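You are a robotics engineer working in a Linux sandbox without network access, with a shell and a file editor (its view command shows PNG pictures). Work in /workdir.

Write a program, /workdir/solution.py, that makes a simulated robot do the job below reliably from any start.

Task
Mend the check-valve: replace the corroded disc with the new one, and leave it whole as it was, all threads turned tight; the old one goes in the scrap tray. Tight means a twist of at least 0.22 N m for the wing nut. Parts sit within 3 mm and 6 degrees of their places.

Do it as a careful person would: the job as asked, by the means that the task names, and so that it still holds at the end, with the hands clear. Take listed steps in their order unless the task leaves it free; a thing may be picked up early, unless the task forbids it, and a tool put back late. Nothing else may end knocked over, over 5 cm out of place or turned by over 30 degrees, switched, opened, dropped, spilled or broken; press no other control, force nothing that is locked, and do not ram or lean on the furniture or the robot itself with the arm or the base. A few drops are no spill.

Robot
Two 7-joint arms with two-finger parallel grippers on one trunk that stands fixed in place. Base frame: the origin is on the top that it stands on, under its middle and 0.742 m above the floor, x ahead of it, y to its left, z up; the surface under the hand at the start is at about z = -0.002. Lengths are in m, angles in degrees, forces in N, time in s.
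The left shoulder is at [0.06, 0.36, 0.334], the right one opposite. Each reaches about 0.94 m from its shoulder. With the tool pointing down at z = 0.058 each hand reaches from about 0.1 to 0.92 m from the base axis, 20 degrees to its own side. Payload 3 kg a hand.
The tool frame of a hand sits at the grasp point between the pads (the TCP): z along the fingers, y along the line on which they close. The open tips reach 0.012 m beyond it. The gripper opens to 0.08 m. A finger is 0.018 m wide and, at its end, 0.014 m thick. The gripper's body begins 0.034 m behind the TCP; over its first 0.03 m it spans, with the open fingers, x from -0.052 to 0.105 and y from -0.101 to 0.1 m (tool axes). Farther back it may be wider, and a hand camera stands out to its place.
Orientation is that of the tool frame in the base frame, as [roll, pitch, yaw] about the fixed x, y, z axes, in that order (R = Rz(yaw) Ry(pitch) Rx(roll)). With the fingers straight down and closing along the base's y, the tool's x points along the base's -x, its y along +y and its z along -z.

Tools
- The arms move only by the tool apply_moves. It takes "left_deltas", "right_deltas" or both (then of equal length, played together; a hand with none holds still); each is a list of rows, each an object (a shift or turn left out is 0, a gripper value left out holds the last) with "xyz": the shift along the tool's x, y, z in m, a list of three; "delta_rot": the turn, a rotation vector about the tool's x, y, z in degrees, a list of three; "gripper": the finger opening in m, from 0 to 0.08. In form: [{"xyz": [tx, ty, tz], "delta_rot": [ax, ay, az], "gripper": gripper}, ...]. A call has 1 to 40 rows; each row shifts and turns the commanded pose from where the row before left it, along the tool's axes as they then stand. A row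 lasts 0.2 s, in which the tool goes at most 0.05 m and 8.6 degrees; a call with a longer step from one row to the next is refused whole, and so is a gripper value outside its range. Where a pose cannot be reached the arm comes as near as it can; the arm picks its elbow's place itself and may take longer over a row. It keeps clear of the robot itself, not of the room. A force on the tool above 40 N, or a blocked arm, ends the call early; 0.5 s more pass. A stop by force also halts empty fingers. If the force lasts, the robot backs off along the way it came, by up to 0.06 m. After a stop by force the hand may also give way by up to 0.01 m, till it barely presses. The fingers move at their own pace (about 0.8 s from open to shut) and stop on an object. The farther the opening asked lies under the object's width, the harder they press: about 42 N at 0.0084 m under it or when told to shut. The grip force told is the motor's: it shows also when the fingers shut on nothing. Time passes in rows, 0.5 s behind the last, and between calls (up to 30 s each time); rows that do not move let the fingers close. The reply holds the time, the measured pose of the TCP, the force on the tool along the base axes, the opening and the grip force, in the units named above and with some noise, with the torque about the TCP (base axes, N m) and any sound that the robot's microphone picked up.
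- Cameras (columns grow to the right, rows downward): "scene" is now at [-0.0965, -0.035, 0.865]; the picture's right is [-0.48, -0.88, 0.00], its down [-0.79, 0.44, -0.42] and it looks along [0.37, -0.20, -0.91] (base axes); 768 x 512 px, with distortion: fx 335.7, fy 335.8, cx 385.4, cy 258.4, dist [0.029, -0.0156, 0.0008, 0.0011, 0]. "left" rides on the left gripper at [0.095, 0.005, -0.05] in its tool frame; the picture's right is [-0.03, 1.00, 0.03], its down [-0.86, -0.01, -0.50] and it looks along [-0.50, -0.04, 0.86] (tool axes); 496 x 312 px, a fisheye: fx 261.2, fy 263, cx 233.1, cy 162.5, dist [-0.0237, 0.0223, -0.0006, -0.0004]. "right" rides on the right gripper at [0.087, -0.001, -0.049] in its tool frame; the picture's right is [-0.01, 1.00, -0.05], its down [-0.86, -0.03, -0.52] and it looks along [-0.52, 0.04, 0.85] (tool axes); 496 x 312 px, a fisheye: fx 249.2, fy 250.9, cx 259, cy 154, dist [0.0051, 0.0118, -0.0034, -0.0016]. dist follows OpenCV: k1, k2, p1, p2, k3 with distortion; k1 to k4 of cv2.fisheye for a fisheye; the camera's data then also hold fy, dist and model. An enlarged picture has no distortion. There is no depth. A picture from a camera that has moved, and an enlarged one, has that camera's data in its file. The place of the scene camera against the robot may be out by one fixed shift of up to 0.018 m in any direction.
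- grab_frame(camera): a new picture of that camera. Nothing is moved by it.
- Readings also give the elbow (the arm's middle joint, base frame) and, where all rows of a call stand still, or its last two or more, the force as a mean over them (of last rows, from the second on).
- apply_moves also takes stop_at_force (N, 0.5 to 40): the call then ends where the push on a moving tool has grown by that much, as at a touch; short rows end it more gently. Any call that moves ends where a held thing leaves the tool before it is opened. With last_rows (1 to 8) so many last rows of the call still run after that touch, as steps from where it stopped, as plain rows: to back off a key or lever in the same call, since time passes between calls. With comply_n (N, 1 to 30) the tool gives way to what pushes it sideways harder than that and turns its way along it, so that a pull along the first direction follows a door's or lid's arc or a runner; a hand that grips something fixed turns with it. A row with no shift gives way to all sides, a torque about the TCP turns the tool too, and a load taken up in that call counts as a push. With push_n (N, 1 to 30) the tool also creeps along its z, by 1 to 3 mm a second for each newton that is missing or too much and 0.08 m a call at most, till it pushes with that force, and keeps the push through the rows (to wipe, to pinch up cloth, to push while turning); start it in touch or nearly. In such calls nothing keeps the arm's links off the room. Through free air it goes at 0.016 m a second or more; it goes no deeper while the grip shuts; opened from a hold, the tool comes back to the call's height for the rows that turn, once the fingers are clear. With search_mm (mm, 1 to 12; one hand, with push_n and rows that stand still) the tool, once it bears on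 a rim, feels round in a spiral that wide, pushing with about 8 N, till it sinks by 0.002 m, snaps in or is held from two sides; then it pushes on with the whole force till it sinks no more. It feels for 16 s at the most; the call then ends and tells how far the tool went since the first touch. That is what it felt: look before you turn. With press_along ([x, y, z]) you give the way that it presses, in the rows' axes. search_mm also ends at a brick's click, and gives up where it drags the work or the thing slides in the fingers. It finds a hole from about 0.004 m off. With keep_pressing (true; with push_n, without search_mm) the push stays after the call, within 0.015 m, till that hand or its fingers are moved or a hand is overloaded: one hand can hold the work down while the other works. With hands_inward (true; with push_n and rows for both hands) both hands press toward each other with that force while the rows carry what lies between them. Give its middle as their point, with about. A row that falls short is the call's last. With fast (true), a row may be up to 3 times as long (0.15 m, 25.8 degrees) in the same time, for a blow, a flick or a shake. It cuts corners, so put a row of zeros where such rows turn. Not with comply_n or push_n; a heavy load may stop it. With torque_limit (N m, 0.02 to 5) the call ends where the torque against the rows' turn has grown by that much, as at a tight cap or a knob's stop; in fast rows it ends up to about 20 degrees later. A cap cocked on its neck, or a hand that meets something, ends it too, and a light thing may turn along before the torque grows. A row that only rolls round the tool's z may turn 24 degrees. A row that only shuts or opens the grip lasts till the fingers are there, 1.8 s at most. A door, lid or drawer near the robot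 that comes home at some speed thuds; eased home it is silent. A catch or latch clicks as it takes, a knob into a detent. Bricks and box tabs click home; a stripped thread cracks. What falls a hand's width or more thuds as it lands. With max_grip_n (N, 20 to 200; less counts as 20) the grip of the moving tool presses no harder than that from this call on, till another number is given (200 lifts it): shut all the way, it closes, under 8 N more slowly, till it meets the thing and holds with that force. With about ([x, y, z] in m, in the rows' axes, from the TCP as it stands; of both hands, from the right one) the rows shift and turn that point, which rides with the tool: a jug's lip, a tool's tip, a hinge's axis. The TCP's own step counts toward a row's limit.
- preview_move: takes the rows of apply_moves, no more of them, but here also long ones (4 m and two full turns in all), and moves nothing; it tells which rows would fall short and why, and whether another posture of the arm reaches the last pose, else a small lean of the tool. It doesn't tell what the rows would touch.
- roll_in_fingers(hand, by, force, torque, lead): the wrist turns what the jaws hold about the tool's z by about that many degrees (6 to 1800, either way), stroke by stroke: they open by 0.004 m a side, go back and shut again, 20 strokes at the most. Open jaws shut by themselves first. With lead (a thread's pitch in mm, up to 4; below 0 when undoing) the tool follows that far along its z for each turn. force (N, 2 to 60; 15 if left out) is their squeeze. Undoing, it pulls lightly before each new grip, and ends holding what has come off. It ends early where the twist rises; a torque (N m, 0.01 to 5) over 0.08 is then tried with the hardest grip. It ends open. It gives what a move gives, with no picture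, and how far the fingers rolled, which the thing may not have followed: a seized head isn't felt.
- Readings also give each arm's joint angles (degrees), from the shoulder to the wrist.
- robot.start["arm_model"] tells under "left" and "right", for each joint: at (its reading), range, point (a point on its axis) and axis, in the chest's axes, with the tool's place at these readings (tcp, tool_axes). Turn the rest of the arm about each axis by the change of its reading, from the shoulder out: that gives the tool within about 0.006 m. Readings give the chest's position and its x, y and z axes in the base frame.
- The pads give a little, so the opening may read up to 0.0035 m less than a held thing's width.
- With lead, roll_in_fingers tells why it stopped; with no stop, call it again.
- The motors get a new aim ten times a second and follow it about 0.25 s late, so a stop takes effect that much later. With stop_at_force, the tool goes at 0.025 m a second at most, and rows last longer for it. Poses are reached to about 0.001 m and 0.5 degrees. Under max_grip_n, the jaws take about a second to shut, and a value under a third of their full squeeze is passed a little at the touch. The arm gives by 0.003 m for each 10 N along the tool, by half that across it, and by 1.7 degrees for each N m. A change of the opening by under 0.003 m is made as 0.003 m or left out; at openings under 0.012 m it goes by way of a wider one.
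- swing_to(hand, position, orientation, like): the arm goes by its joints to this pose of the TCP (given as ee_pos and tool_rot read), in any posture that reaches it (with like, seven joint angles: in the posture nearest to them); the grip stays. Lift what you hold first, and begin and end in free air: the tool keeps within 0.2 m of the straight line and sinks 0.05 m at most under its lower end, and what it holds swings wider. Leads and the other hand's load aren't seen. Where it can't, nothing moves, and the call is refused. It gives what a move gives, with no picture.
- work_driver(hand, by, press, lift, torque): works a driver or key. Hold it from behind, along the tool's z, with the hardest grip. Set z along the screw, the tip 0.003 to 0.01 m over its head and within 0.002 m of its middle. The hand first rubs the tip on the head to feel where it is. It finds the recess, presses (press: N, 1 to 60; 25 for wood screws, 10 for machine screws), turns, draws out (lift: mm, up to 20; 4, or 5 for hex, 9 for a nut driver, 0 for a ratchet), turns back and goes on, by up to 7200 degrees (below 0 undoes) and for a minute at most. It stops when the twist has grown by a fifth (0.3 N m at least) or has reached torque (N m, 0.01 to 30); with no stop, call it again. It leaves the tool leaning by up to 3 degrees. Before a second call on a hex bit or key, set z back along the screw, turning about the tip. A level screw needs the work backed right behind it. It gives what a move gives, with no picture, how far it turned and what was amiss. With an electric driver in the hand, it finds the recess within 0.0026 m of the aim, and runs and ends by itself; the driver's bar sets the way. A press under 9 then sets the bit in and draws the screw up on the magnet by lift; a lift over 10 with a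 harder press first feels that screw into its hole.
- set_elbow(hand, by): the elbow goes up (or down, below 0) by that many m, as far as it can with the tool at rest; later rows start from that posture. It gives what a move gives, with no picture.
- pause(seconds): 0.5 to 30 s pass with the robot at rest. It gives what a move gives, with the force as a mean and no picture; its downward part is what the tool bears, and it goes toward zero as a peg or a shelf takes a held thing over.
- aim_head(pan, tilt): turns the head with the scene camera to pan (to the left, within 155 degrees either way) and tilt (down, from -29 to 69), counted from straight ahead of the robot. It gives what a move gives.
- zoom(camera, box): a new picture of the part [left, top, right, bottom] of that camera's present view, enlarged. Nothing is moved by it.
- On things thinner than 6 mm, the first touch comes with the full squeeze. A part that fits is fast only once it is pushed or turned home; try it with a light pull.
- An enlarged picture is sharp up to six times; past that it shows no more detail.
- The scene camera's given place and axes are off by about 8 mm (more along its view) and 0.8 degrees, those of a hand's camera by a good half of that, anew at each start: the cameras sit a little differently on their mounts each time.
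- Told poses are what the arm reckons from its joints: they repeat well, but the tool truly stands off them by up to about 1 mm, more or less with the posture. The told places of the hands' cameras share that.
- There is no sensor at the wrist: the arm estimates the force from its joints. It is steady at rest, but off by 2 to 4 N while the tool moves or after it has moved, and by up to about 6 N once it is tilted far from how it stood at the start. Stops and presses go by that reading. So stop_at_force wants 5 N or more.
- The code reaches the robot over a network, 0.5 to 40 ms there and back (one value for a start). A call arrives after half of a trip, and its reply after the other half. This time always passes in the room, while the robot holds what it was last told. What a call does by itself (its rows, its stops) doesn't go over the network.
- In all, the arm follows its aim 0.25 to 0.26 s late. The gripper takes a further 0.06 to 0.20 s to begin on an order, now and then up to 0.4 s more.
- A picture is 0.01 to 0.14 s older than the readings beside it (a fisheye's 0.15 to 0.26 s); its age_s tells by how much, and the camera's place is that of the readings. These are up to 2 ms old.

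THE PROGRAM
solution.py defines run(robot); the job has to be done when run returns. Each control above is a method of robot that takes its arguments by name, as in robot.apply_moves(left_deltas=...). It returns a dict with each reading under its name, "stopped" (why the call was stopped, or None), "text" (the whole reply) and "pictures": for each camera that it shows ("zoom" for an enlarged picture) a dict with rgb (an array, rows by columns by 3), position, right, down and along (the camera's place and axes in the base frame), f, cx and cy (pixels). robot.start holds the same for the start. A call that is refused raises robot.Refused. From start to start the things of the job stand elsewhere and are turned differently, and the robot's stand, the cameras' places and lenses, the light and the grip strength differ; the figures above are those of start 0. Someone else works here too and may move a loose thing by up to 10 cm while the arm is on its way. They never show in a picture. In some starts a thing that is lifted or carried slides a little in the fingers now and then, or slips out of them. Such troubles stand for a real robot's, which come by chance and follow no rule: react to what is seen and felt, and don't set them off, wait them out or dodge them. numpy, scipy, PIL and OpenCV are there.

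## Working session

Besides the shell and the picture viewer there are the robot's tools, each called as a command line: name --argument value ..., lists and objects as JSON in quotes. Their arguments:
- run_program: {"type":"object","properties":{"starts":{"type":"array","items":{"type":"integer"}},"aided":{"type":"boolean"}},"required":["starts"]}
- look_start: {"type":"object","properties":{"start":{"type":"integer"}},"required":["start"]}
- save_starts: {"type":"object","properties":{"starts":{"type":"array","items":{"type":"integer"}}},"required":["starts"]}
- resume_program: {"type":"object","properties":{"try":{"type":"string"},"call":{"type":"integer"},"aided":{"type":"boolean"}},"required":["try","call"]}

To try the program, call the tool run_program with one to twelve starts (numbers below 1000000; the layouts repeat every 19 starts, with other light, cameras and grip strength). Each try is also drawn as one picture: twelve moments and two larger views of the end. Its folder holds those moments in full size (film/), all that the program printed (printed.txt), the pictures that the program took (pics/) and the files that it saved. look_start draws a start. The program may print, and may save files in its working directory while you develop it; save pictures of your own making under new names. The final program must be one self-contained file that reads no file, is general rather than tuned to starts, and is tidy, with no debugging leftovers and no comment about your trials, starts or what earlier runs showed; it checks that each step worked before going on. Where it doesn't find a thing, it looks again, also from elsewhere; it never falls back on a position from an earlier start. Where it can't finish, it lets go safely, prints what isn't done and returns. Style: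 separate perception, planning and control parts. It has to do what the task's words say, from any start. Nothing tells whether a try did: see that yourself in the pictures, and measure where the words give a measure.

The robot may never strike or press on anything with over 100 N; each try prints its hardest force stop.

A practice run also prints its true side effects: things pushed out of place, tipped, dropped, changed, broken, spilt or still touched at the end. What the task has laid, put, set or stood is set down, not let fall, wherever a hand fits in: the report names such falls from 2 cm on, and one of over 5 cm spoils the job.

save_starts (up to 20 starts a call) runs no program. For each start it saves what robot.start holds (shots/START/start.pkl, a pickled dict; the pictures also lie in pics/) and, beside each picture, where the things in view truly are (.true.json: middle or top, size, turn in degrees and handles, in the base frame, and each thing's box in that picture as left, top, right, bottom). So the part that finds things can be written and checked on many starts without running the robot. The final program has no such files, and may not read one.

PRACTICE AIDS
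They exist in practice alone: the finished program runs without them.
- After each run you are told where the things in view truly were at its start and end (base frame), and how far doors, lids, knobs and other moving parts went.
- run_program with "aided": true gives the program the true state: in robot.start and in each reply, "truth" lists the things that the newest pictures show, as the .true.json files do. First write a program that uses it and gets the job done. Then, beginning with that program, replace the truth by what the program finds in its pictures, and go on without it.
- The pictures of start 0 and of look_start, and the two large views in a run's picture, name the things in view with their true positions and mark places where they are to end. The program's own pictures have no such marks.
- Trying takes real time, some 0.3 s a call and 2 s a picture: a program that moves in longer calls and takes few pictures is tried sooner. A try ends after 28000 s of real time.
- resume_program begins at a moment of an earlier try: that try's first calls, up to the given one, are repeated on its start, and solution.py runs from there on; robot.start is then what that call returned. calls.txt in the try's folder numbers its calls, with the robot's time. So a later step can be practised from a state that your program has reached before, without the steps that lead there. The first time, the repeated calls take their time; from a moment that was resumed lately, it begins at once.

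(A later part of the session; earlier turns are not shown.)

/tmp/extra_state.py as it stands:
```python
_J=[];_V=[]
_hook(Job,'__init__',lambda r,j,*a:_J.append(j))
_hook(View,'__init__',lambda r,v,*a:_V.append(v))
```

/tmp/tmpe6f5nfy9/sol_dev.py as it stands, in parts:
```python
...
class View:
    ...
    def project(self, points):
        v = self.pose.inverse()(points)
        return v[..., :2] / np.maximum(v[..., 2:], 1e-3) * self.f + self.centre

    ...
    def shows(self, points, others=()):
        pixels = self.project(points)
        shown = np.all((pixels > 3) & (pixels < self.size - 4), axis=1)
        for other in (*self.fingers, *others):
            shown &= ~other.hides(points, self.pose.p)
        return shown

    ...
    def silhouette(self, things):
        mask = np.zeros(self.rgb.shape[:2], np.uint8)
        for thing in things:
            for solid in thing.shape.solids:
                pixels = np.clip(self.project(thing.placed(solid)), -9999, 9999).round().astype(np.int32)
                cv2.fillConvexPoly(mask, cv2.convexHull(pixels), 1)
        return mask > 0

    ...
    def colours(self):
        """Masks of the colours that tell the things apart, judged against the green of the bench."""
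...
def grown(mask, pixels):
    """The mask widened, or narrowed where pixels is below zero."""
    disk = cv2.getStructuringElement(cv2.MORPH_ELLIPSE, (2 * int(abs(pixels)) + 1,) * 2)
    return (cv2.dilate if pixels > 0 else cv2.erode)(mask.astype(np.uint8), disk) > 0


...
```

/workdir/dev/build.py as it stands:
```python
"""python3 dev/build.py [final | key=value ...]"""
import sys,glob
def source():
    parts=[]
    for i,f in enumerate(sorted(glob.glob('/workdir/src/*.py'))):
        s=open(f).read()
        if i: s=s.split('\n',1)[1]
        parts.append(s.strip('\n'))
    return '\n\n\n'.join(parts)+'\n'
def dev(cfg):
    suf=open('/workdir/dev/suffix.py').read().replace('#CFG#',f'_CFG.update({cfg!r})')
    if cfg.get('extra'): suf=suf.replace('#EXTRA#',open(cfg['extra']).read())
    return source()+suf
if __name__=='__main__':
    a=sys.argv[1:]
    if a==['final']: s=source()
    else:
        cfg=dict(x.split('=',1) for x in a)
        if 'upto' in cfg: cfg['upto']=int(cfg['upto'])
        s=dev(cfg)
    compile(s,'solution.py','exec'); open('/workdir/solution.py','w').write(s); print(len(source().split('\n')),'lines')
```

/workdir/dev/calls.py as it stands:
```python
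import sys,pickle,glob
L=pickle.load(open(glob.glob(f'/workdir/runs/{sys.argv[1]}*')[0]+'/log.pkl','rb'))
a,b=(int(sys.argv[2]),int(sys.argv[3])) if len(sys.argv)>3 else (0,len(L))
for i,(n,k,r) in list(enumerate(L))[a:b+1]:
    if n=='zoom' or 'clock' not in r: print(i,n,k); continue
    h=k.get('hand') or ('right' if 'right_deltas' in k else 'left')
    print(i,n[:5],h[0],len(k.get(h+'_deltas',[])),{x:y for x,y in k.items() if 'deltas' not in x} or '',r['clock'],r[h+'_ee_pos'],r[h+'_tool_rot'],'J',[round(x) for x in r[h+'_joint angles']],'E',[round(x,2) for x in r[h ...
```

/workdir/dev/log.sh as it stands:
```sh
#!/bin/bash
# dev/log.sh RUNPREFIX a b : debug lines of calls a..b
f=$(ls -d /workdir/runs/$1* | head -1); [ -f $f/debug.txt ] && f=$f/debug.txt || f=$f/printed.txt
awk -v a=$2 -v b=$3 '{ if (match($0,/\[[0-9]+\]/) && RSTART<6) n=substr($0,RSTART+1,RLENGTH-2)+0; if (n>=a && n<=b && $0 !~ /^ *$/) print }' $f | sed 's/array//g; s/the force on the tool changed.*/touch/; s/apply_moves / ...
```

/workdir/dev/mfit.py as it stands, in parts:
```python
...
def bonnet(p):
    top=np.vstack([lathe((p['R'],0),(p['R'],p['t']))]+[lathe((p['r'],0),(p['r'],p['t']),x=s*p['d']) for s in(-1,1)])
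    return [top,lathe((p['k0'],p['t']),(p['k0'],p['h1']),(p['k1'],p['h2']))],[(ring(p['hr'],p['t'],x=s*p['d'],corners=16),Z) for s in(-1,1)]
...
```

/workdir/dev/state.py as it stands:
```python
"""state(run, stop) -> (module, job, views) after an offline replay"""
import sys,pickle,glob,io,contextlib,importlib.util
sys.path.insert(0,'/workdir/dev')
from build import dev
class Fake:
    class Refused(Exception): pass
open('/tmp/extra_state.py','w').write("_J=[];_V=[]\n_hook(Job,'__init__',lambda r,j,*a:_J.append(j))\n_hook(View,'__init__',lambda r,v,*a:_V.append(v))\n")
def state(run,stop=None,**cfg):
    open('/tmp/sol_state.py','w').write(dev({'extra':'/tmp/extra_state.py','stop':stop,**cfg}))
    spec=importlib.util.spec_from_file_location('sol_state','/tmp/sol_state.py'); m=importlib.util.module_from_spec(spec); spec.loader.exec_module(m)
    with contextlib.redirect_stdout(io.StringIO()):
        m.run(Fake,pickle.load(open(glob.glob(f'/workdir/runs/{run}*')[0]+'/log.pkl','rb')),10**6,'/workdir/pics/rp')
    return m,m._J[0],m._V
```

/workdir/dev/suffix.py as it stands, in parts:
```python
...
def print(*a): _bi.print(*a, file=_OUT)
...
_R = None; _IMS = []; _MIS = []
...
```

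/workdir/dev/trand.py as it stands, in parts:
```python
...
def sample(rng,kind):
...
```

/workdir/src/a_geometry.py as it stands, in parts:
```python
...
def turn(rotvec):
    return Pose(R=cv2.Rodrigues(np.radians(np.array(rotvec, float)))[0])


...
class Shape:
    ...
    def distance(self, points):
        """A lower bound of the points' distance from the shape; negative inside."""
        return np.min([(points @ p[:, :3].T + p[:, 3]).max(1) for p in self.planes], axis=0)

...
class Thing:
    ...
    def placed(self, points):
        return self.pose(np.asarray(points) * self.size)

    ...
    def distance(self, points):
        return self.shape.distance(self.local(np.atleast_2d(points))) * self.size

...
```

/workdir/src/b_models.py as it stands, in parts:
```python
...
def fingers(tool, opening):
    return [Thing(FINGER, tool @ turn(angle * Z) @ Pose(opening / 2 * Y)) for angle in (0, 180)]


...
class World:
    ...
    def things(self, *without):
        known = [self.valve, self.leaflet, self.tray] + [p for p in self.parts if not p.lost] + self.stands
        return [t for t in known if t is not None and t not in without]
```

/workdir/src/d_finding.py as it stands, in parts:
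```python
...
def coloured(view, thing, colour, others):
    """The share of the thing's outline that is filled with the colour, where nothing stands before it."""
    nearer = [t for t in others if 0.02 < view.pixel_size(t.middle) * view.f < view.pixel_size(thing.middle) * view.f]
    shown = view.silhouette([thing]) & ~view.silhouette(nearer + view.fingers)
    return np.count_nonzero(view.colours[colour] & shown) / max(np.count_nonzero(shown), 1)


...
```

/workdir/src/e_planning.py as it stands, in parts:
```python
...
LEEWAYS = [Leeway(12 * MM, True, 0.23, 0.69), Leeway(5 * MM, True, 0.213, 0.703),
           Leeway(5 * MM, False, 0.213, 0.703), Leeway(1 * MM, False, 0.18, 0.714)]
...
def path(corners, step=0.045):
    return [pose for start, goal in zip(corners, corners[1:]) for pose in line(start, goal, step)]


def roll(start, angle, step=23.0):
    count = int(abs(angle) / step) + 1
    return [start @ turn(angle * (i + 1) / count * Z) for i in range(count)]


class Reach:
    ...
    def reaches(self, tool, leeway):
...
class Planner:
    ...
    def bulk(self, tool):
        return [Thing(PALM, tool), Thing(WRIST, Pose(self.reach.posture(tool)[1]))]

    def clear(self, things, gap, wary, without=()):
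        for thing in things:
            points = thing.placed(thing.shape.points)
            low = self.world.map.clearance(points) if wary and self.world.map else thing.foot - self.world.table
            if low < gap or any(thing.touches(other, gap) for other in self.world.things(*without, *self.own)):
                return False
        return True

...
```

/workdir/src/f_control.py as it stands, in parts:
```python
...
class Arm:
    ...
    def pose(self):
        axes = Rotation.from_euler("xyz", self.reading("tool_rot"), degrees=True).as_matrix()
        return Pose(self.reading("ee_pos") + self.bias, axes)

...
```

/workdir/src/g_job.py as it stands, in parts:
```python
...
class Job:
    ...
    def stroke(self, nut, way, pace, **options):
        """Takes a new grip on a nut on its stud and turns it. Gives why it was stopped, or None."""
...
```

```bash
cd /workdir && dev/log.sh 037_start55 120 200 260
```

```text
[122] 300s twist -1 -90 dz -0.7 h 5.3 w 13.9 F [ 2.8 -8.8 -0.7] T 0.03 err [-0.7 0.7 0.6] yaw 23.4 tilt 0.0/0
[125] 309s twist -1 -90 dz 0.0 h 5.9 w 13.9 F [ 4.1 -6.5 0.7] T 0.14 err [-0.7 0.7 1.2] yaw 23.4 tilt 0.0/0
[128] 318s twist -1 -90 dz 0.7 h 6.5 w 13.9 F [ 5.4 -7.7 -0.9] T 0.03 err [ 0.3 -0.3 -0.2] yaw 23.5 tilt 0.0/0
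[129] 318s tug True dz -1.5 F [ 3.9 -7.1 -1.3] None
[131] 320s held wing nut shift [-0. 0.3 0.8] turn [ 0. -0.1 23.6] sup 0.81 err [ 0.1 -0.7 0.4] yaw -1.1 tilt 0.3/0 #24
 [132] heard: thud stopped in row 8 (left hand): the held thing left the tool; is now the measured one
[132] 322s MISHAP the wing nut left the fingers
[132] 322s == free_hand left
[134] 325s == take_off wing nut left
[140] 336s sightings wing nut [([ 255.1, -250. , 4.5])] ['#25', '#26', '#27']
[147] 355s anyhow wing nut [ 252.8 -262.9 -1.1] yaw 172.1 sup 0.79 err [ 0.3 0.8 -0.1] yaw 0.1 tilt 90.2/90 ['#28', '#29', '#30']
[147] 355s == put_aside wing nut left
[147] 355s MISHAP neither hand has room or reach for the wing nut
[147] 355s MISHAP neither hand has room or reach for the wing nut
[150] 384s match wing nut [ 252.8 -263. -1.1] yaw 172.2 sup 0.80 err [ 0.3 0.7 -0.1] yaw 0.2 tilt 90.2/90 #31
[154] 394s held wing nut shift [ 0.9 1.4 -0.3] turn [ 0. 0.3 -1.2] sup 0.83 err [-0.4 0.3 0.9] yaw 0.4 tilt 90.2/91 #32
[156] 398s bare True [227.2 -43.8 -8.4] #33
[158] 401s held wing nut shift [ 0. 0.1 -0.3] turn [0.1 0.1 0.3] sup 0.79 err [-0.9 0.3 0.6] yaw 0.1 tilt 90.3/91 #34
 [159] stopped in row 14 (left hand): touch
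[159] 405s lowered, left 0.2 F [ 0. -1.4 1.2]
[162] 408s match wing nut [265.4 -36.8 -0.3] yaw 175.3 sup 0.23 err [ 37.2 -1. -29.3] yaw 2.3 tilt 90.3/91 #35
[162] 408s MISHAP the wing nut is not where it was
[162] 408s == free_hand left
[163] 410s == take_off wing nut left
[170] 424s sightings wing nut [([305.1, 217.5, 14.3]), ([ 357.5, -170.1, 24.7])] ['#36', '#37', '#38']
[175] 433s anyhow wing nut [317.8 227.8 9. ] yaw -61.0 sup 0.55 err [ -1.7 12.6 -240.3] yaw 58.0 tilt 86.2/90 ['#39', '#40']
[175] 433s == put_aside wing nut left
[175] 433s MISHAP neither hand has room or reach for the wing nut
 [176] left hand out of reach, approached as far as the arm can: row 11 (row 11: the arm would meet the robot's body; short by 0.009 m and 0.0 degrees)
[176] 445s MISHAP the left arm fell short of its goal
[176] 445s == free_hand left
[176] 445s == take_off wing nut left
[176] 445s == put_aside wing nut left
[176] 445s MISHAP neither hand has room or reach for the wing nut
 [177] left hand out of reach, approached as far as the arm can: row 11 (row 11: the arm would meet the robot's body; short by 0.019 m and 0.0 degrees)
[177] 452s MISHAP the left arm fell short of its goal
[177] 452s == free_hand left
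[177] 452s == take_off wing nut left
[177] 452s == put_aside wing nut left
[177] 452s MISHAP neither hand has room or reach for the wing nut
[179] 462s match wing nut [317.3 228.7 9. ] yaw -55.4 sup 0.45 err [ -8.6 8.7 -38.3] yaw 65.6 tilt 86.2/76 #41
[179] 462s MISHAP the wing nut is not where it was
[179] 462s == free_hand left
[180] 463s == take_off wing nut left
 [181] left hand out of reach, approached as far as the arm can: row 2 (row 2: the arm would meet the robot's body; short by 0.037 m and 0.0 degrees)
[181] 464s MISHAP the left arm fell short of its goal
[181] 464s == free_hand left
 [182] left hand out of reach, approached as far as the arm can: row 3 (row 3: joint 4 at its end (1 is at the shoulder); short by 0.005 m and 0.0 degrees)
[182] 466s == take_off wing nut left
 [183] left hand out of reach, approached as far as the arm can: row 1 (row 1: the arm would meet the robot's body; short by 0.02 m and 0.0 degrees)
[183] 467s MISHAP the left arm fell short of its goal
[183] 467s == free_hand left
 [184] left hand out of reach, approached as far as the arm can: row 1 (row 1: joint 4 at its end (1 is at the shoulder); short by 0.008 m and 0.0 degrees)
[184] 468s MISHAP the left arm fell short of its goal
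[184] 468s == free_hand left
 [185] left hand out of reach, approached as far as the arm can: row 1 (row 1: joint 4 at its end (1 is at the shoulder); short by 0.008 m and 0.0 degrees)
[185] 469s MISHAP the left arm fell short of its goal
[185] 469s == free_hand left
 [186] left hand out of reach, approached as far as the arm can: row 1 (row 1: joint 4 at its end (1 is at the shoulder); short by 0.008 m and 0.0 degrees)
[186] 469s MISHAP the left arm fell short of its goal
[186] 469s == free_hand left
 [187] left hand out of reach, approached as far as the arm can: row 1 (row 1: joint 4 at its end (1 is at the shoulder); short by 0.008 m and 0.0 degrees)
[187] 470s MISHAP the left arm fell short of its goal
[187] 470s == free_hand left
 [188] left hand out of reach, approached as far as the arm can: row 1 (row 1: joint 4 at its end (1 is at the shoulder); short by 0.008 m and 0.0 degrees)
[188] 471s MISHAP the left arm fell short of its goal
Stopped because the left arm fell short of its goal. Not done: take the second nut off; lift the bonnet off; put the corroded disc in the scrap tray; put the new disc in; put the bonnet on; screw the first nut on; screw the second nut on; tighten both nuts in 
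[188] 471s == free_hand left
 [189] left hand out of reach, approached as far as the arm can: row 1 (row 1: joint 4 at its end (1 is at the shoulder); short by 0.008 m and 0.0 degrees)
[189] 472s MISHAP the left arm fell short of its goal
[189] 472s == free_hand left
 [190] left hand out of reach, approached as far as the arm can: row 1 (row 1: joint 4 at its end (1 is at the shoulder); short by 0.008 m and 0.0 degrees)
[190] 472s MISHAP the left arm fell short of its goal
[190] 472s == free_hand left
 [191] left hand out of reach, approached as far as the arm can: row 1 (row 1: joint 4 at its end (1 is at the shoulder); short by 0.008 m and 0.0 degrees)
[191] 473s MISHAP the left arm fell short of its goal
[191] 473s == free_hand left
 [192] left hand out of reach, approached as far as the arm can: row 1 (row 1: joint 4 at its end (1 is at the shoulder); short by 0.008 m and 0.0 degrees)
[192] 474s MISHAP the left arm fell short of its goal
[192] 474s == free_hand left
 [193] left hand out of reach, approached as far as the arm can: row 1 (row 1: joint 4 at its end (1 is at the shoulder); short by 0.008 m and 0.0 degrees)
[193] 474s MISHAP the left arm fell short of its goal
[193] 474s == free_hand left
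 [194] left hand out of reach, approached as far as the arm can: row 1 (row 1: joint 4 at its end (1 is at the shoulder); short by 0.008 m and 0.0 degrees)
[194] 475s MISHAP the left arm fell short of its goal
[194] 475s == free_hand left
 [195] left hand out of reach, approached as far as the arm can: row 1 (row 1: joint 4 at its end (1 is at the shoulder); short by 0.008 m and 0.0 degrees)
[195] 476s MISHAP the left arm fell short of its goal
[195] 476s == free_hand left
 [196] left hand out of reach, approached as far as the arm can: row 1 (row 1: joint 4 at its end (1 is at the shoulder); short by 0.008 m and 0.0 degrees)
[196] 477s MISHAP the left arm fell short of its goal
[196] 477s == free_hand left
 [197] left hand out of reach, approached as far as the arm can: row 1 (row 1: joint 4 at its end (1 is at the shoulder); short by 0.008 m and 0.0 degrees)
[197] 478s MISHAP the left arm fell short of its goal
[197] 478s == free_hand left
 [198] left hand out of reach, approached as far as the arm can: row 1 (row 1: joint 4 at its end (1 is at the shoulder); short by 0.008 m and 0.0 degrees)
[198] 478s MISHAP the left arm fell short of its goal
[198] 478s == free_hand left
 [199] left hand out of reach, approached as far as the arm can: row 1 (row 1: joint 4 at its end (1 is at the shoulder); short by 0.008 m and 0.0 degrees)
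[199] 479s MISHAP the left arm fell short of its goal
[199] 479s == free_hand left
 [200] left hand out of reach, approached as far as the arm can: row 1 (row 1: joint 4 at its end (1 is at the shoulder); short by 0.008 m and 0.0 degrees)
[200] 480s MISHAP the left arm fell short of its goal
Not done: moving the hand clear.
```

```bash
cd /workdir && python3 dev/calls.py 037_start52 321 328 | cut -c1-330; python3 - <<'E'
import pickle
L=pickle.load(open('/workdir/runs/037_start52/log.pkl','rb'))
for r in L[326][1]['left_deltas']: print(r)
print(L[326][2]['text'][:1500])
E
```

```text
321 zoom {'camera': 'left', 'box': [130, 142, 292, 303]}
322 apply l 20  818.6 [0.3654, -0.1854, 0.1271] [-179.8, 0.3, 164.6] J [68, 29, -8, 111, 6, 40, 42] E [0.15, 0.16, 0.57] F [0.4, -0.5, 0.2] T 0.08 w 0.0305 
323 zoom {'camera': 'left', 'box': [141, 125, 288, 272]}
324 apply l 9  822.0 [0.3668, -0.1849, 0.0873] [180.0, 0.2, 164.6] J [67, 33, -7, 110, 6, 36, 41] E [0.16, 0.14, 0.55] F [2.4, 1.4, 2.3] T 0.02 w 0.0149 
325 apply l 27 {'torque_limit': 0.6} 827.9 [0.364, -0.1841, 0.0866] [-179.8, 0.0, -15.5] J [34, 37, 28, 110, -26, 40, -118] E [0.24, 0.19, 0.54] F [-4.2, 5.5, 6.3] T 0.14 w 0.014 
326 apply l 16  832.9 [0.3672, -0.185, 0.0875] [179.9, 0.2, 164.6] J [64, 33, -3, 110, 2, 36, 44] E [0.17, 0.15, 0.55] F [0.1, 1.8, 1.4] T 0.0 w 0.014 stopped in row 16 (left hand): the force on the tool passed its limit at 40 N (the readings are from after the stop); the commanded pose is now the measured one
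327 apply l 2  833.8 [0.3671, -0.1851, 0.0874] [179.9, 0.2, 164.5] J [64, 33, -3, 110, 2, 36, 44] E [0.17, 0.15, 0.55] F [-0.2, 1.1, 1.1] T -0.04 w 0.03 
328 apply l 7  835.8 [0.3668, -0.185, 0.1272] [179.9, 0.2, 164.5] J [64, 29, -3, 111, 2, 41, 44] E [0.16, 0.16, 0.57] F [0.6, -0.5, 0.0] T 0.1 w 0.03 
{'gripper': 0.03176884332835911}
{'xyz': [-1.7e-05, 0.000553, -0.025375], 'delta_rot': [-0.0, -0.0, 0.037]}
{'xyz': [0.0, 0.0, 0.0], 'delta_rot': [-0.0, -0.0, -0.0]}
{'xyz': [0.0, 0.0, 0.0], 'delta_rot': [0.0, -0.0, -22.5664]}
{'xyz': [0.0, 0.0, 0.0], 'delta_rot': [-0.0, 0.0, -22.5664]}
{'xyz': [0.0, 0.0, 0.0], 'delta_rot': [0.0, 0.0, -22.5664]}
{'xyz': [0.0, 0.0, 0.0], 'delta_rot': [0.0, -0.0, -22.5664]}
{'xyz': [0.0, 0.0, 0.0], 'delta_rot': [0.0, 0.0, -22.5664]}
{'xyz': [0.0, 0.0, 0.0], 'delta_rot': [0.0, -0.0, -22.5664]}
{'xyz': [0.0, 0.0, 0.0], 'delta_rot': [-0.0, 0.0, -22.5664]}
{'xyz': [0.0, 0.0, 0.0], 'delta_rot': [0.0, 0.0, -22.5664]}
{'xyz': [0.0, 0.0, 0.0], 'delta_rot': [0.0, 0.0, -0.0]}
{'xyz': [0.0, 0.0, 0.0125], 'delta_rot': [0.0, 0.0, 0.0]}
{'xyz': [0.0, 0.0, 0.0125], 'delta_rot': [0.0, 0.0, 0.0]}
{'xyz': [0.0, 0.0, 0.0], 'delta_rot': [0.0, 0.0, 0.0]}
{'gripper': 0.0}
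clock: 832.9
left_ee_pos: [0.3672, -0.185, 0.0875]
left_tool_rot: [179.9, 0.2, 164.6]
left_ft_force: [0.1, 1.8, 1.4]
left_mean force: [1.08, 1.69, 1.46]
left_torque: [-0.22, 0.13, 0.0]
left_gripper_width: 0.014
left_grip_force: 34.1
left_joint angles: [63.5, 33.2, -3.0, 110.2, 2.4, 36.5, 43.7]
left_elbow: [0.1721, 0.1452, 0.5529]
right_ee_pos: [-0.1684, -0.8495, 0.3997]
right_tool_rot: [-179.8, 0.1, 65.1]
right_ft_force: [-0.8, -1.0, -0.3]
right_mean force: [-0.87, -0.66, 0.2]
right_torque: [0.09, 0.04, 0.08]
right_gripper_width: 0.0799
right_grip_force: 0.0
right_joint angles: [-106.6, -3.7, -8.1, 112.8, -0.7, 70.8, 0.4]
right_elbow: [0.031, -0.4151, 0.655]
left joints allow a turn about the tool's z of: [290.0, -100.0]
chest position: [-0.0002, -0.0001, 0.334]
chest axes: [[1.0, 0.0, 0.0], [0.0, 1.0, 0.0], [0.0, 0.0, 1.0]]
head pan, tilt: [-29.4, 59.1]
stops so far: 1, the hardest at 40 N
stopped in row 16 (left hand): the force on the tool passed its limit at 40 N (the readings are from after the stop); the commanded pose is now the measured one
```

```bash
cd /workdir && python3 dev/calls.py 037_start55 150 183 | grep -v zoom | cut -c1-300; python3 - <<'E'
import pickle
L=pickle.load(open('/workdir/runs/037_start55/log.pkl','rb'))
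for i in range(154,182):
    t=L[i][2].get('truth')
    if t:
        T=t['things'] if isinstance(t,dict) else t
        print(i,[(x['name'],x.get('centre'),x.get('tilt')) for x in T if 'wing' in x['name']])
E
```

```text
151 apply l 9 {'stop_at_force': 10} 386.5 [0.2537, -0.2526, 0.0039] [-179.8, 0.0, 172.3] J [103, 53, -32, 100, 43, 39, 39] E [0.04, 0.06, 0.47] F [-0.3, -1.4, 0.0] T 0.17 w 0.034 
152 apply l 2  392.3 [0.2537, -0.2526, 0.0038] [-179.8, 0.0, 172.3] J [103, 53, -32, 100, 43, 39, 39] E [0.04, 0.06, 0.47] F [-0.4, -1.5, -0.1] T 0.18 w 0.0169 
153 apply l 5  393.8 [0.2545, -0.252, 0.0285] [-179.8, 0.0, 172.3] J [104, 50, -34, 102, 41, 41, 40] E [0.03, 0.07, 0.48] F [0.7, 0.9, 0.4] T 0.02 w 0.0169 
155 apply l 13  398.2 [0.2274, -0.0352, 0.0885] [-179.8, 0.0, 172.3] J [122, 17, -49, 149, 34, 23, 35] E [0.04, 0.21, 0.62] F [1.2, -1.3, 0.1] T 0.06 w 0.0169 
157 apply l 8  401.0 [0.2281, -0.0351, 0.0289] [-179.8, 0.0, 172.3] J [109, 27, -33, 144, 52, 19, 22] E [0.03, 0.15, 0.58] F [0.2, -0.6, -0.5] T 0.09 w 0.0169 
159 apply l 37 {'stop_at_force': 6} 404.8 [0.2273, -0.0353, 0.004] [-179.8, 0.0, 172.8] J [105, 31, -27, 142, 57, 17, 18] E [0.04, 0.13, 0.57] F [0.0, -1.4, 1.2] T 0.12 w 0.0169 stopped in row 14 (left hand): the force on the tool changed by as much as was asked; the commanded pose now lies on the r
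160 apply l 2  406.2 [0.2273, -0.0353, 0.004] [-179.8, 0.0, 172.8] J [105, 31, -27, 142, 57, 17, 18] E [0.04, 0.13, 0.57] F [0.1, -1.8, 1.1] T 0.12 w 0.0329 
161 apply l 6  407.9 [0.2273, -0.0348, 0.0335] [-179.8, -0.1, 172.8] J [110, 26, -33, 145, 50, 19, 24] E [0.04, 0.16, 0.59] F [-0.4, -0.1, -1.7] T 0.03 w 0.0329 
163 apply l 5  409.6 [0.2272, -0.0349, 0.0586] [-179.8, -0.1, 172.8] J [114, 22, -39, 147, 43, 21, 29] E [0.03, 0.18, 0.6] F [0.5, -1.0, -0.4] T -0.06 w 0.0329 
164 apply l 19  414.5 [0.3018, -0.0488, 0.2304] [179.8, -30.1, 104.9] J [118, 23, -61, 116, 10, 82, -24] E [0.05, 0.19, 0.61] F [1.5, -0.9, 0.5] T 0.14 w 0.0299 
166 apply l 18  418.8 [0.3378, 0.0614, 0.2024] [-179.5, -0.2, 15.0] J [112, -27, -68, 151, -36, 46, -91] E [0.18, 0.44, 0.63] F [-2.0, -0.4, -2.1] T 0.1 w 0.0299 
168 set_e l 0 {'hand': 'left', 'by': 0.030830347636823907} 420.2 [0.3376, 0.0612, 0.2022] [-179.5, -0.1, 15.0] J [90, -15, -44, 153, -17, 40, -105] E [0.12, 0.39, 0.65] F [0.2, -1.5, -0.1] T 0.16 w 0.0299 
169 apply l 18  424.4 [0.3306, -0.1556, 0.2005] [-179.9, 0.5, -74.8] J [96, 18, -34, 118, 14, 47, -202] E [0.09, 0.19, 0.61] F [0.1, -1.8, -1.0] T 0.06 w 0.0299 
171 apply l 26  430.5 [0.2921, 0.1982, 0.1264] [-179.7, -30.4, 60.0] J [74, -14, -30, 168, -52, 48, -30] E [0.1, 0.38, 0.66] F [1.4, -1.2, -2.1] T 0.18 w 0.0299 
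173 apply l 9  432.9 [0.3019, 0.2122, 0.2545] [-179.7, -30.4, 60.0] J [73, -41, -25, 165, -45, 76, -44] E [0.05, 0.51, 0.62] F [0.0, 0.0, -0.7] T 0.12 w 0.0299 
176 apply l 18  444.6 [0.3249, 0.2095, 0.245] [179.5, -54.0, 29.0] J [88, -46, -34, 174, -80, 82, -46] E [0.1, 0.54, 0.6] F [0.2, 2.6, -0.8] T -0.08 w 0.0479 
177 apply l 17  452.5 [0.3423, 0.2122, 0.2242] [168.0, -54.0, 44.1] J [88, -38, -38, 172, -85, 78, -34] E [0.1, 0.51, 0.62] F [0.4, 4.0, -1.2] T -0.21 w 0.0448 
178 apply l 17  461.7 [0.3028, 0.2248, 0.0472] [156.2, -54.0, 58.6] J [84, 17, -26, 166, -91, 50, 18] E [0.11, 0.2, 0.62] F [1.8, 2.8, -0.8] T -0.03 w 0.0479 
180 apply l 5  463.4 [0.3027, 0.2247, 0.0723] [156.2, -54.0, 58.5] J [84, 9, -27, 168, -90, 53, 12] E [0.11, 0.24, 0.64] F [1.5, 0.8, -1.7] T -0.04 w 0.0479 
181 apply l 32  464.5 [0.3026, 0.2244, 0.1097] [156.3, -53.9, 58.5] J [83, -4, -27, 172, -87, 59, 3] E [0.1, 0.31, 0.65] F [1.3, 2.5, -0.2] T -0.11 w 0.0299 
182 apply l 5  466.0 [0.3029, 0.2245, 0.1291] [156.3, -54.0, 58.5] J [78, -10, -23, 174, -85, 61, -2] E [0.1, 0.35, 0.66] F [1.8, 2.2, -2.5] T -0.12 w 0.0299 
183 apply l 38  467.1 [0.3039, 0.2227, 0.1315] [156.3, -54.0, 58.5] J [78, -10, -22, 174, -85, 62, -2] E [0.09, 0.35, 0.66] F [-0.3, 2.4, -1.9] T -0.23 w 0.0299 
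154 [('wing nut', [0.338, -0.084, 0.002], 0), ('wing nut', [0.255, -0.25, 0.023], 91)]
155 [('wing nut', [0.338, -0.084, 0.002], 0), ('wing nut', [0.228, -0.033, 0.084], 91)]
156 [('wing nut', [0.338, -0.084, 0.002], 0), ('wing nut', [0.228, -0.033, 0.084], 91)]
157 [('wing nut', [0.338, -0.084, 0.002], 0), ('wing nut', [0.229, -0.033, 0.024], 91)]
158 [('wing nut', [0.338, -0.084, 0.002], 0), ('wing nut', [0.229, -0.033, 0.024], 91)]
159 [('wing nut', [0.338, -0.084, 0.002], 0), ('wing nut', [0.228, -0.033, -0.001], 91)]
160 [('wing nut', [0.338, -0.084, 0.002], 0), ('wing nut', [0.229, -0.026, -0.001], 91)]
161 [('wing nut', [0.338, -0.084, 0.002], 0), ('wing nut', [0.229, -0.025, 0.029], 91)]
162 [('wing nut', [0.338, -0.084, 0.002], 0), ('wing nut', [0.229, -0.025, 0.029], 91)]
163 [('wing nut', [0.338, -0.084, 0.002], 0), ('wing nut', [0.229, -0.025, 0.054], 91)]
164 [('wing nut', [0.338, -0.084, 0.002], 0), ('wing nut', [0.31, -0.044, 0.226], 90)]
165 [('wing nut', [0.338, -0.084, 0.002], 0), ('wing nut', [0.31, -0.044, 0.226], 90)]
166 [('wing nut', [0.338, -0.084, 0.002], 0), ('wing nut', [0.34, 0.054, 0.197], 91)]
167 [('wing nut', [0.338, -0.084, 0.002], 0), ('wing nut', [0.34, 0.054, 0.197], 91)]
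168 [('wing nut', [0.338, -0.084, 0.002], 0), ('wing nut', [0.34, 0.053, 0.197], 91)]
169 [('wing nut', [0.338, -0.084, 0.002], 0), ('wing nut', [0.323, -0.158, 0.196], 90)]
170 [('wing nut', [0.338, -0.084, 0.002], 0), ('wing nut', [0.323, -0.158, 0.196], 90)]
171 [('wing nut', [0.338, -0.084, 0.002], 0), ('wing nut', [0.301, 0.196, 0.122], 90)]
172 [('wing nut', [0.338, -0.084, 0.002], 0), ('wing nut', [0.301, 0.196, 0.122], 90)]
173 [('wing nut', [0.338, -0.084, 0.002], 0), ('wing nut', [0.31, 0.21, 0.25], 90)]
174 [('wing nut', [0.338, -0.084, 0.002], 0), ('wing nut', [0.31, 0.21, 0.25], 90)]
175 [('wing nut', [0.338, -0.084, 0.002], 0), ('wing nut', [0.31, 0.21, 0.25], 90)]
176 [('wing nut', [0.338, -0.084, 0.002], 0), ('wing nut', [0.337, 0.196, 0.242], 89)]
177 [('wing nut', [0.338, -0.084, 0.002], 0), ('wing nut', [0.355, 0.201, 0.223], 83)]
178 [('wing nut', [0.338, -0.084, 0.002], 0), ('wing nut', [0.317, 0.214, 0.048], 76)]
179 [('wing nut', [0.338, -0.084, 0.002], 0), ('wing nut', [0.317, 0.214, 0.048], 76)]
180 [('wing nut', [0.338, -0.084, 0.002], 0), ('wing nut', [0.317, 0.214, 0.074], 76)]
181 [('wing nut', [0.338, -0.084, 0.002], 0), ('wing nut', [0.311, 0.22, 0.109], 76)]
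```

```bash
cd /workdir/dev && cat > /tmp/q.py <<'E'
from state import *
import numpy as np
m,job,V=state('037_start52')
for nut in job.nuts:
    print('nut',nut.pose.p,nut.over_seat,'bonnet',job.bonnet.pose.p-job.bonnet.seat.p,job.bonnet.pose.tilt)
    for arm in (job.arm,job.idle):
        P=arm.planner
        g,a=P.stroke(nut,1)
        for lw in m.LEEWAYS[-1:]:
            print(arm.side,[(int(P.reach.reaches(t,lw)),int(P.clear(P.bulk(t),lw.gap,lw.wary,[nut])),int(P.clear(m.fingers(t,nut.opening),.0003,lw.wary,[nut]))) for t in m.roll(g.tool@m.turn(a*m.Z),-180)])
        t=m.roll(g.tool@m.turn(a*m.Z),-180)
        print([round(min(job.bonnet.distance(f.placed(f.shape.points)).min() for f in m.fingers(x,nut.opening))*1e3,1) for x in t])
        print([round(min(job.bonnet.distance(f.placed(f.shape.points)).min() for f in P.bulk(x))*1e3,1) for x in t])
E
time python3 -c "import sys; sys.path.insert(0,'.'); exec(open('/tmp/q.py').read())"
```

```text
nut [ 0.3 -0.1 -0. ] inf bonnet [-0.2  0.2 -0. ] 0.09999991334863095
left [(1, 1, 1), (1, 0, 1), (1, 1, 1), (1, 1, 1), (1, 1, 1), (1, 1, 1), (1, 1, 1), (1, 1, 1)]
[np.float64(60.3), np.float64(44.8), np.float64(35.8), np.float64(36.5), np.float64(35.9), np.float64(43.5), np.float64(56.4), np.float64(70.8)]
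[np.float64(24.1), np.float64(23.6), np.float64(6.3), np.float64(-2.1), np.float64(6.0), np.float64(10.7), np.float64(14.1), np.float64(3.9)]
right [(1, 0, 1), (1, 1, 1), (1, 1, 1), (1, 1, 1), (1, 1, 1), (1, 1, 1), (1, 1, 1), (1, 1, 1)]
[np.float64(44.6), np.float64(35.8), np.float64(36.5), np.float64(35.9), np.float64(43.6), np.float64(56.6), np.float64(70.8), np.float64(60.1)]
[np.float64(21.7), np.float64(5.9), np.float64(-2.1), np.float64(6.4), np.float64(10.7), np.float64(24.1), np.float64(26.4), np.float64(24.1)]
nut [ 0.3  0.  -0. ] inf bonnet [-0.2  0.2 -0. ] 0.09999991334863095
left [(1, 1, 1), (1, 1, 1), (1, 1, 1), (1, 1, 1), (1, 1, 1), (1, 1, 1), (1, 1, 1), (1, 1, 1)]
[np.float64(68.0), np.float64(68.7), np.float64(53.9), np.float64(44.7), np.float64(41.7), np.float64(41.8), np.float64(44.0), np.float64(53.2)]
[np.float64(30.2), np.float64(30.5), np.float64(31.5), np.float64(10.8), np.float64(10.7), np.float64(6.1), np.float64(10.8), np.float64(21.9)]
right [(1, 1, 1), (1, 1, 1), (1, 1, 1), (1, 1, 1), (1, 1, 1), (1, 1, 1), (1, 1, 1), (1, 1, 1)]
[np.float64(66.7), np.float64(52.4), np.float64(43.9), np.float64(41.8), np.float64(41.7), np.float64(44.8), np.float64(54.9), np.float64(70.1)]
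[np.float64(8.2), np.float64(21.7), np.float64(10.8), np.float64(6.9), np.float64(6.9), np.float64(10.7), np.float64(31.4), np.float64(30.6)]
real	0m25.526s
user	0m28.792s
sys	0m0.650s
```

```bash
cd /workdir && dev/log.sh 037_start53 0 70 260
```

```text
[0] 0s == survey left
[5] 10s leaflet [ 489. -283.6 -11.2] yaw 0.0 0.59 err [ 4. 22.4 4.8] yaw 88.0 tilt 0.0/0 #0
[19] 34s calib [ 363.3 -200.6 -7.7] yaw -84.0 size 0.9947 cam [ 1.8 -0.1 -0.1] [-0.4 -0.4 -0.2] ['0.74#1', '0.60#2', '0.71#3', '0.57#4', '0.65#5', '0.71#6']
[19] 34s leaflet [ 489.7 -338.4 -7.7] yaw 1.0 0.48 err [ 4.7 -30.7 8.3] yaw 89.0 tilt 0.0/0 #7
[25] 49s tray [ 381.5 -442.2 -7.7] yaw 163.8 [141. 112. 60.] err [-1.5 -1.2 -0.7] yaw 88.8 tilt 0.0/0 #8
[25] 49s sightings new disc [([ 397.6, -471.7, 95.7]), ([ 383.9, -529.8, 82.2]), ([ 250.9, -545.5, 55.3])] ['#9', '#10', '#11']
[29] 59s anyhow new disc [ 415.8 -442.1 113.6] yaw -87.3 sup 0.22 err [ 248.9 -399.5 104.5] yaw -74.3 tilt 58.1/0 ['#12', '#13']
[35] 73s sightings new disc [([ 353.7, -444.3, 88.7]), ([ 425. , -451.9, 68.2]), ([ 490.2, -482.2, 106. ]), ([ 413.5, -503.9, 61.5])] ['#14', '#15', '#16']
[42] 90s anyhow new disc [ 381.1 -421.8 95.7] yaw -109.8 sup 0.18 err [ 207.1 -377.4 87.6] yaw 83.2 tilt 56.2/0 ['#17', '#18', '#19']
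[49] 112s anyhow new disc [ 399. -422.5 67.9] yaw -106.0 sup 0.19 err [ 229.4 -376.3 63.1] yaw 87.0 tilt 49.4/0 ['#20', '#21', '#22']
 [51] swing_to stops so far: 1, the hardest at 95 N stopped (left hand): the force on the tool passed its limit at 95 N (the readings are from after the stop); is now the measured one
[64] 154s calib [ 363. -200.8 -7.3] yaw -83.9 size 0.9947 cam [-0.4 -1.6 11.8] [-0.1 -0.6 0.1] ['0.61#23', '0.63#24', '0.71#25', '0.73#26', '0.58#27']
```

```bash
cd /workdir && cat dev/replay.py; python3 dev/replay.py 037_start52 2>&1 | tail -8 | cut -c1-250; diff <(python3 -c "
import sys; sys.path.insert(0,'dev'); from build import source; print(source())") runs/037_start52/solution.py | head -40; ls runs/037_start52 | grep -v '^ov'
```

```text
"""python3 dev/replay.py RUNDIR : replays the logged replies through the current source; overlays in /workdir/pics/rp"""
import sys,pickle,os,glob; sys.path.insert(0,'/workdir/dev')
from build import dev
class Fake:
    class Refused(Exception): pass
os.makedirs('/workdir/pics/rp',exist_ok=True); os.system('rm -f /workdir/pics/rp/*')
cfg=dict(x.split('=',1) for x in sys.argv[2:])
import tempfile; D=tempfile.mkdtemp(); open(D+'/sol_dev.py','w').write(dev(cfg)); sys.path.insert(0,D); import sol_dev
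sol_dev.run(Fake,pickle.load(open(glob.glob(f'/workdir/runs/{sys.argv[1]}*')[0]+'/log.pkl','rb')),10**6,'/workdir/pics/rp')
[178] 398s match bonnet [185.7 -28.6  -4.7] yaw -88.3 sup 0.77 err [-0.3  0.4 -0.7] yaw -0.3 tilt 0.0/0 #43
   [181] apply_moves stopped in row 5 (left hand): the held thing left the tool; is now the measured one
[181] 404s MISHAP the bonnet left the fingers
[181] 404s == free_hand  left
[183] 407s == put_in bonnet left
[189] 421s sightings bonnet [array([193.8, -27.7,  21.5])] ['#44', '#45', '#46']
stop: replay diverged at 191: zoom vs apply_moves

1751a1752,1870
> 
> # ======== DEV ONLY ========
> import pickle as _pk, traceback as _tb, time as _time, os as _os
> np.set_printoptions(precision=1, suppress=True, linewidth=200)
> _real_run = run
> import io as _io, builtins as _bi
> _OUT = _io.StringIO()
> def print(*a): _bi.print(*a, file=_OUT)
> _CFG = dict(stop=None, replay=None, upto=0)
> _CFG.update({})
> class _Stop(BaseException): pass
> class _Rec:
>     def __init__(s, robot, replay=None, upto=0):
>         s._r = robot; s.Refused = robot.Refused; s.log = []; s.old = replay; s.upto = upto
>         s.start = replay[0][2] if replay else robot.start
>         s.log.append(('start', {}, s.start)); s.truth = {}; s.clock = 0; s.cut = None
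>     def __getattr__(s, name):
>         def call(**k):
>             n = len(s.log); cut = None
>             if name == 'apply_moves' and s.cut:
>                 cut, s.cut = s.cut, None; key = [x for x in k if 'deltas' in x][0]; rows = k[key]
>                 d = np.cumsum([np.linalg.norm(x.get('xyz', [0])) for x in rows]); i = int(np.searchsorted(d, cut[0] * d[-1]))
>                 rows = rows[:i + 2]; rows[i]['gripper'] = cut[1]; k[key] = rows + [{}, {}, {'gripper': 0.}]
>             if s.old and n <= s.upto:
>                 if n >= len(s.old) or s.old[n][0] != name: raise _Stop(f'replay diverged at {n}: {name} vs {s.old[n][0] if n < len(s.old) else None}')
>                 r = s.old[n][2]
>             else:
>                 try: r = getattr(s._r, name)(**k)
>                 except s.Refused as e: r = {'refused': str(e)}
>                 if cut: r = dict(s._r.apply_moves(**{key: [{'gripper': 0.}]})); r['stopped'] = 'forced drop'
>             s.log.append((name, k, r))
>             if 'refused' in r: print('   REFUSED', name, r['refused']); raise s.Refused(r['refused'])
>             s.clock = r.get('clock', s.clock)
>             if r.get('truth'): s.truth = r['truth']
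>             ex = [l for l in r.get('text', '').split('\n') if not l.startswith(('left_', 'right_', 'chest', 'head', 'clock', 'left joints', 'right joints'))]
>             if name != 'zoom' and (r.get('stopped') or any('reach' in l or 'sound' in l or 'hear' in l or 'clear' in l for l in ex)): print(f'   [{n}] {name}', ' '.join(ex).replace('; the commanded pose', ';')[:200])
>             return r
>         return call
> _R = None; _IMS = []; _MIS = []
calls.txt
debug.txt
film
film.png
log.pkl
pics
printed.txt
solution.py
```

```bash
cd /workdir/dev && sed -i 's/037_start52/037_start42/' /tmp/q.py && sed -i 's/^import numpy as np/import numpy as np/; s/^for nut in job.nuts:/np.set_printoptions(precision=4)\nfor nut in job.nuts:/' /tmp/q.py && time python3 -c "import sys; sys.path.insert(0,'.'); exec(open('/tmp/q.py').read())" | sed 's/np.float64//g'
```

```text
nut [ 0.3652 -0.2958  0.0707] -3.312119876648645e-05 bonnet [0.0001 0.0006 0.    ] 0.00011459665254114654
right [(1, 1, 1), (1, 1, 0), (1, 1, 1), (1, 1, 1), (1, 1, 1), (1, 1, 1), (1, 1, 1), (1, 1, 1)]
[(1.7), (0.1), (1.8), (1.8), (1.8), (1.8), (1.8), (1.8)]
[(16.8), (16.8), (16.8), (23.4), (28.0), (26.4), (19.3), (16.8)]
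left [(1, 1, 1), (1, 1, 1), (1, 1, 1), (1, 1, 1), (1, 1, 1), (1, 1, 1), (1, 1, 1), (1, 1, 0)]
[(1.2), (1.8), (1.8), (1.8), (1.8), (1.8), (1.8), (-0.0)]
[(16.8), (16.8), (20.0), (24.8), (24.8), (22.9), (16.8), (16.8)]
nut [ 0.3562 -0.4049  0.07  ] -0.0006760226941626146 bonnet [0.0001 0.0006 0.    ] 0.00011459665254114654
right [(1, 1, 1), (1, 1, 1), (1, 1, 1), (1, 1, 1), (1, 1, 1), (1, 1, 1), (1, 1, 1), (1, 1, 1)]
[(1.2), (1.2), (1.2), (1.2), (1.2), (1.2), (1.2), (1.2)]
[(16.2), (16.2), (16.2), (16.2), (24.2), (24.2), (24.2), (19.0)]
left [(0, 1, 1), (0, 1, 1), (0, 1, 1), (0, 1, 1), (0, 1, 1), (0, 1, 1), (0, 1, 1), (0, 1, 1)]
[(1.2), (1.2), (1.2), (1.2), (1.2), (1.2), (1.2), (1.2)]
[(16.2), (16.2), (18.6), (26.7), (28.6), (24.7), (16.2), (16.2)]
real	0m43.068s
user	0m46.216s
sys	0m0.908s
```

```bash
cd /workdir/dev && cat > /tmp/q2.py <<'E'
from state import *
import numpy as np
open('/tmp/extra_state.py','a').write("_S=[]\n_hook(None,'sightings',lambda r,*a:_S.append(a))\n")
m,job,V=state('037_start53','spot')
np.set_printoptions(precision=3)
views,part,world=m._S[0]
T=m._R.truth; T=T['things'] if isinstance(T,dict) else T
print([(x['name'],x.get('centre')) for x in T if 'disc' in x['name']])
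others=world.things(part)
pts=np.array([[0.166,-0.073,z] for z in (0,0.008,0.02,0.04,0.055)])
for v in views:
    alike = [thing for thing in others if thing.radius > 0.2 or m.coloured(v, thing, 'brass', []) > 0.3]
    expl=m.grown(v.silhouette(alike),5)|v.finger_mask
    print(v.pose.p, 'shows',v.shows(pts,others)*1,'expl',v.sample(expl,pts)*1,'col',v.sample(v.colours['brass'],pts)*1, [ (t.shape is m.SHOULDER, t.shape is m.MAST,t.shape is m.ARM_BASE,t.pose.p) for t in alike if v.sample(v.silhouette([t]),pts).any()])
import pickle
L=pickle.load(open('/workdir/runs/037_start53/log.pkl','rb'))
last=None
for i,(n,k,r) in enumerate(L[:90]):
    t=r.get('truth')
    if t:
        T=t['things'] if isinstance(t,dict) else t
        c=[x.get('centre') for x in T if 'new disc' in x['name']]
        if c and c!=last: print(i,c); last=c
E
time python3 -c "import sys; sys.path.insert(0,'.'); exec(open('/tmp/q2.py').read())" | sed 's/np.float64//g'
```

```text
[('new disc', [0.166, -0.073, 0.028])]
[ 0.224 -0.001  0.255] shows [1 1 1 1 1] expl [0 0 0 0 0] col [1 1 1 1 1] []
[0.473 0.117 0.254] shows [1 1 1 1 1] expl [0 0 0 0 0] col [1 1 1 1 1] []
[ 0.374 -0.393  0.32 ] shows [1 1 1 1 1] expl [0 0 0 0 0] col [0 0 0 0 0] []
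[ 0.324 -0.198  0.372] shows [1 1 1 1 1] expl [0 0 0 0 0] col [1 1 1 1 1] []
[ 0.553 -0.26   0.309] shows [1 1 1 1 1] expl [0 0 1 1 1] col [1 1 1 1 1] []
[ 0.364 -0.046  0.401] shows [1 1 1 1 1] expl [0 0 0 0 0] col [1 1 1 1 1] []
0 [[0.166, -0.073, 0.028]]
real	0m8.414s
user	0m9.880s
sys	0m0.256s
```

```bash
cd /workdir/dev && cat >> /tmp/q2.py <<'E'
import cv2
v=views[2]; im=v.rgb[:,:,::-1].copy()
for x,y in v.project(pts): cv2.circle(im,(int(x),int(y)),3,(0,0,255),-1)
im[v.finger_mask]=im[v.finger_mask]//2+np.array([80,0,0],np.uint8)
cv2.imwrite('/workdir/pics/v.png',im); print(im.shape)
E
python3 -c "import sys; sys.path.insert(0,'.'); exec(open('/tmp/q2.py').read())" | tail -1; cat tsight.py
```

```text
(496, 496, 3)
import sys,glob; sys.path[:0]=['/workdir/dev']
from tones import *
import d_finding,time
np.set_printoptions(precision=0,suppress=True)
def surveyed(run):
    s=int(run.split('start')[1]); w,PL,nuts,bon,old,new=setup(s%19 if s>38 else s)
    V=views(run); L=[k for n,k,r in pickle.load(open(run+'/log.pkl','rb')) if n=='zoom']
    isw=[k['box'][2]-k['box'][0]>370 for k in L]
    close=[v for v,x in zip(V[2:],isw[2:]) if not x][:6]; n=V.index(close[-1])
    while n+1<len(V) and isw[n+1]: n+=1
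    wide=[v for v,x in zip(V[:n+1],isw) if x]
    valve=calibrate(close,Thing(CLOSED_VALVE,w.valve.pose,w.valve.size),0.04); w.valve=Thing(BODY,valve.pose,valve.size)
    w.parts=nuts+[bon,old]; w.leaflet=find_leaflet(wide,w.valve)
    return s,w,wide,new
if __name__=='__main__':
  for run in sorted(sum([glob.glob(f'/workdir/runs/{p}*') for p in sys.argv[1:]],[])):
    if run.endswith('018_start27'): continue
    s,w,wide,new=surveyed(run); true=new.pose.p.copy(); new.pose=new.seat; t0=time.time()
    print(s,len(wide),[(p-true)*1e3 for p in sightings(wide,new,w)][:4],round(time.time()-t0,1))
```

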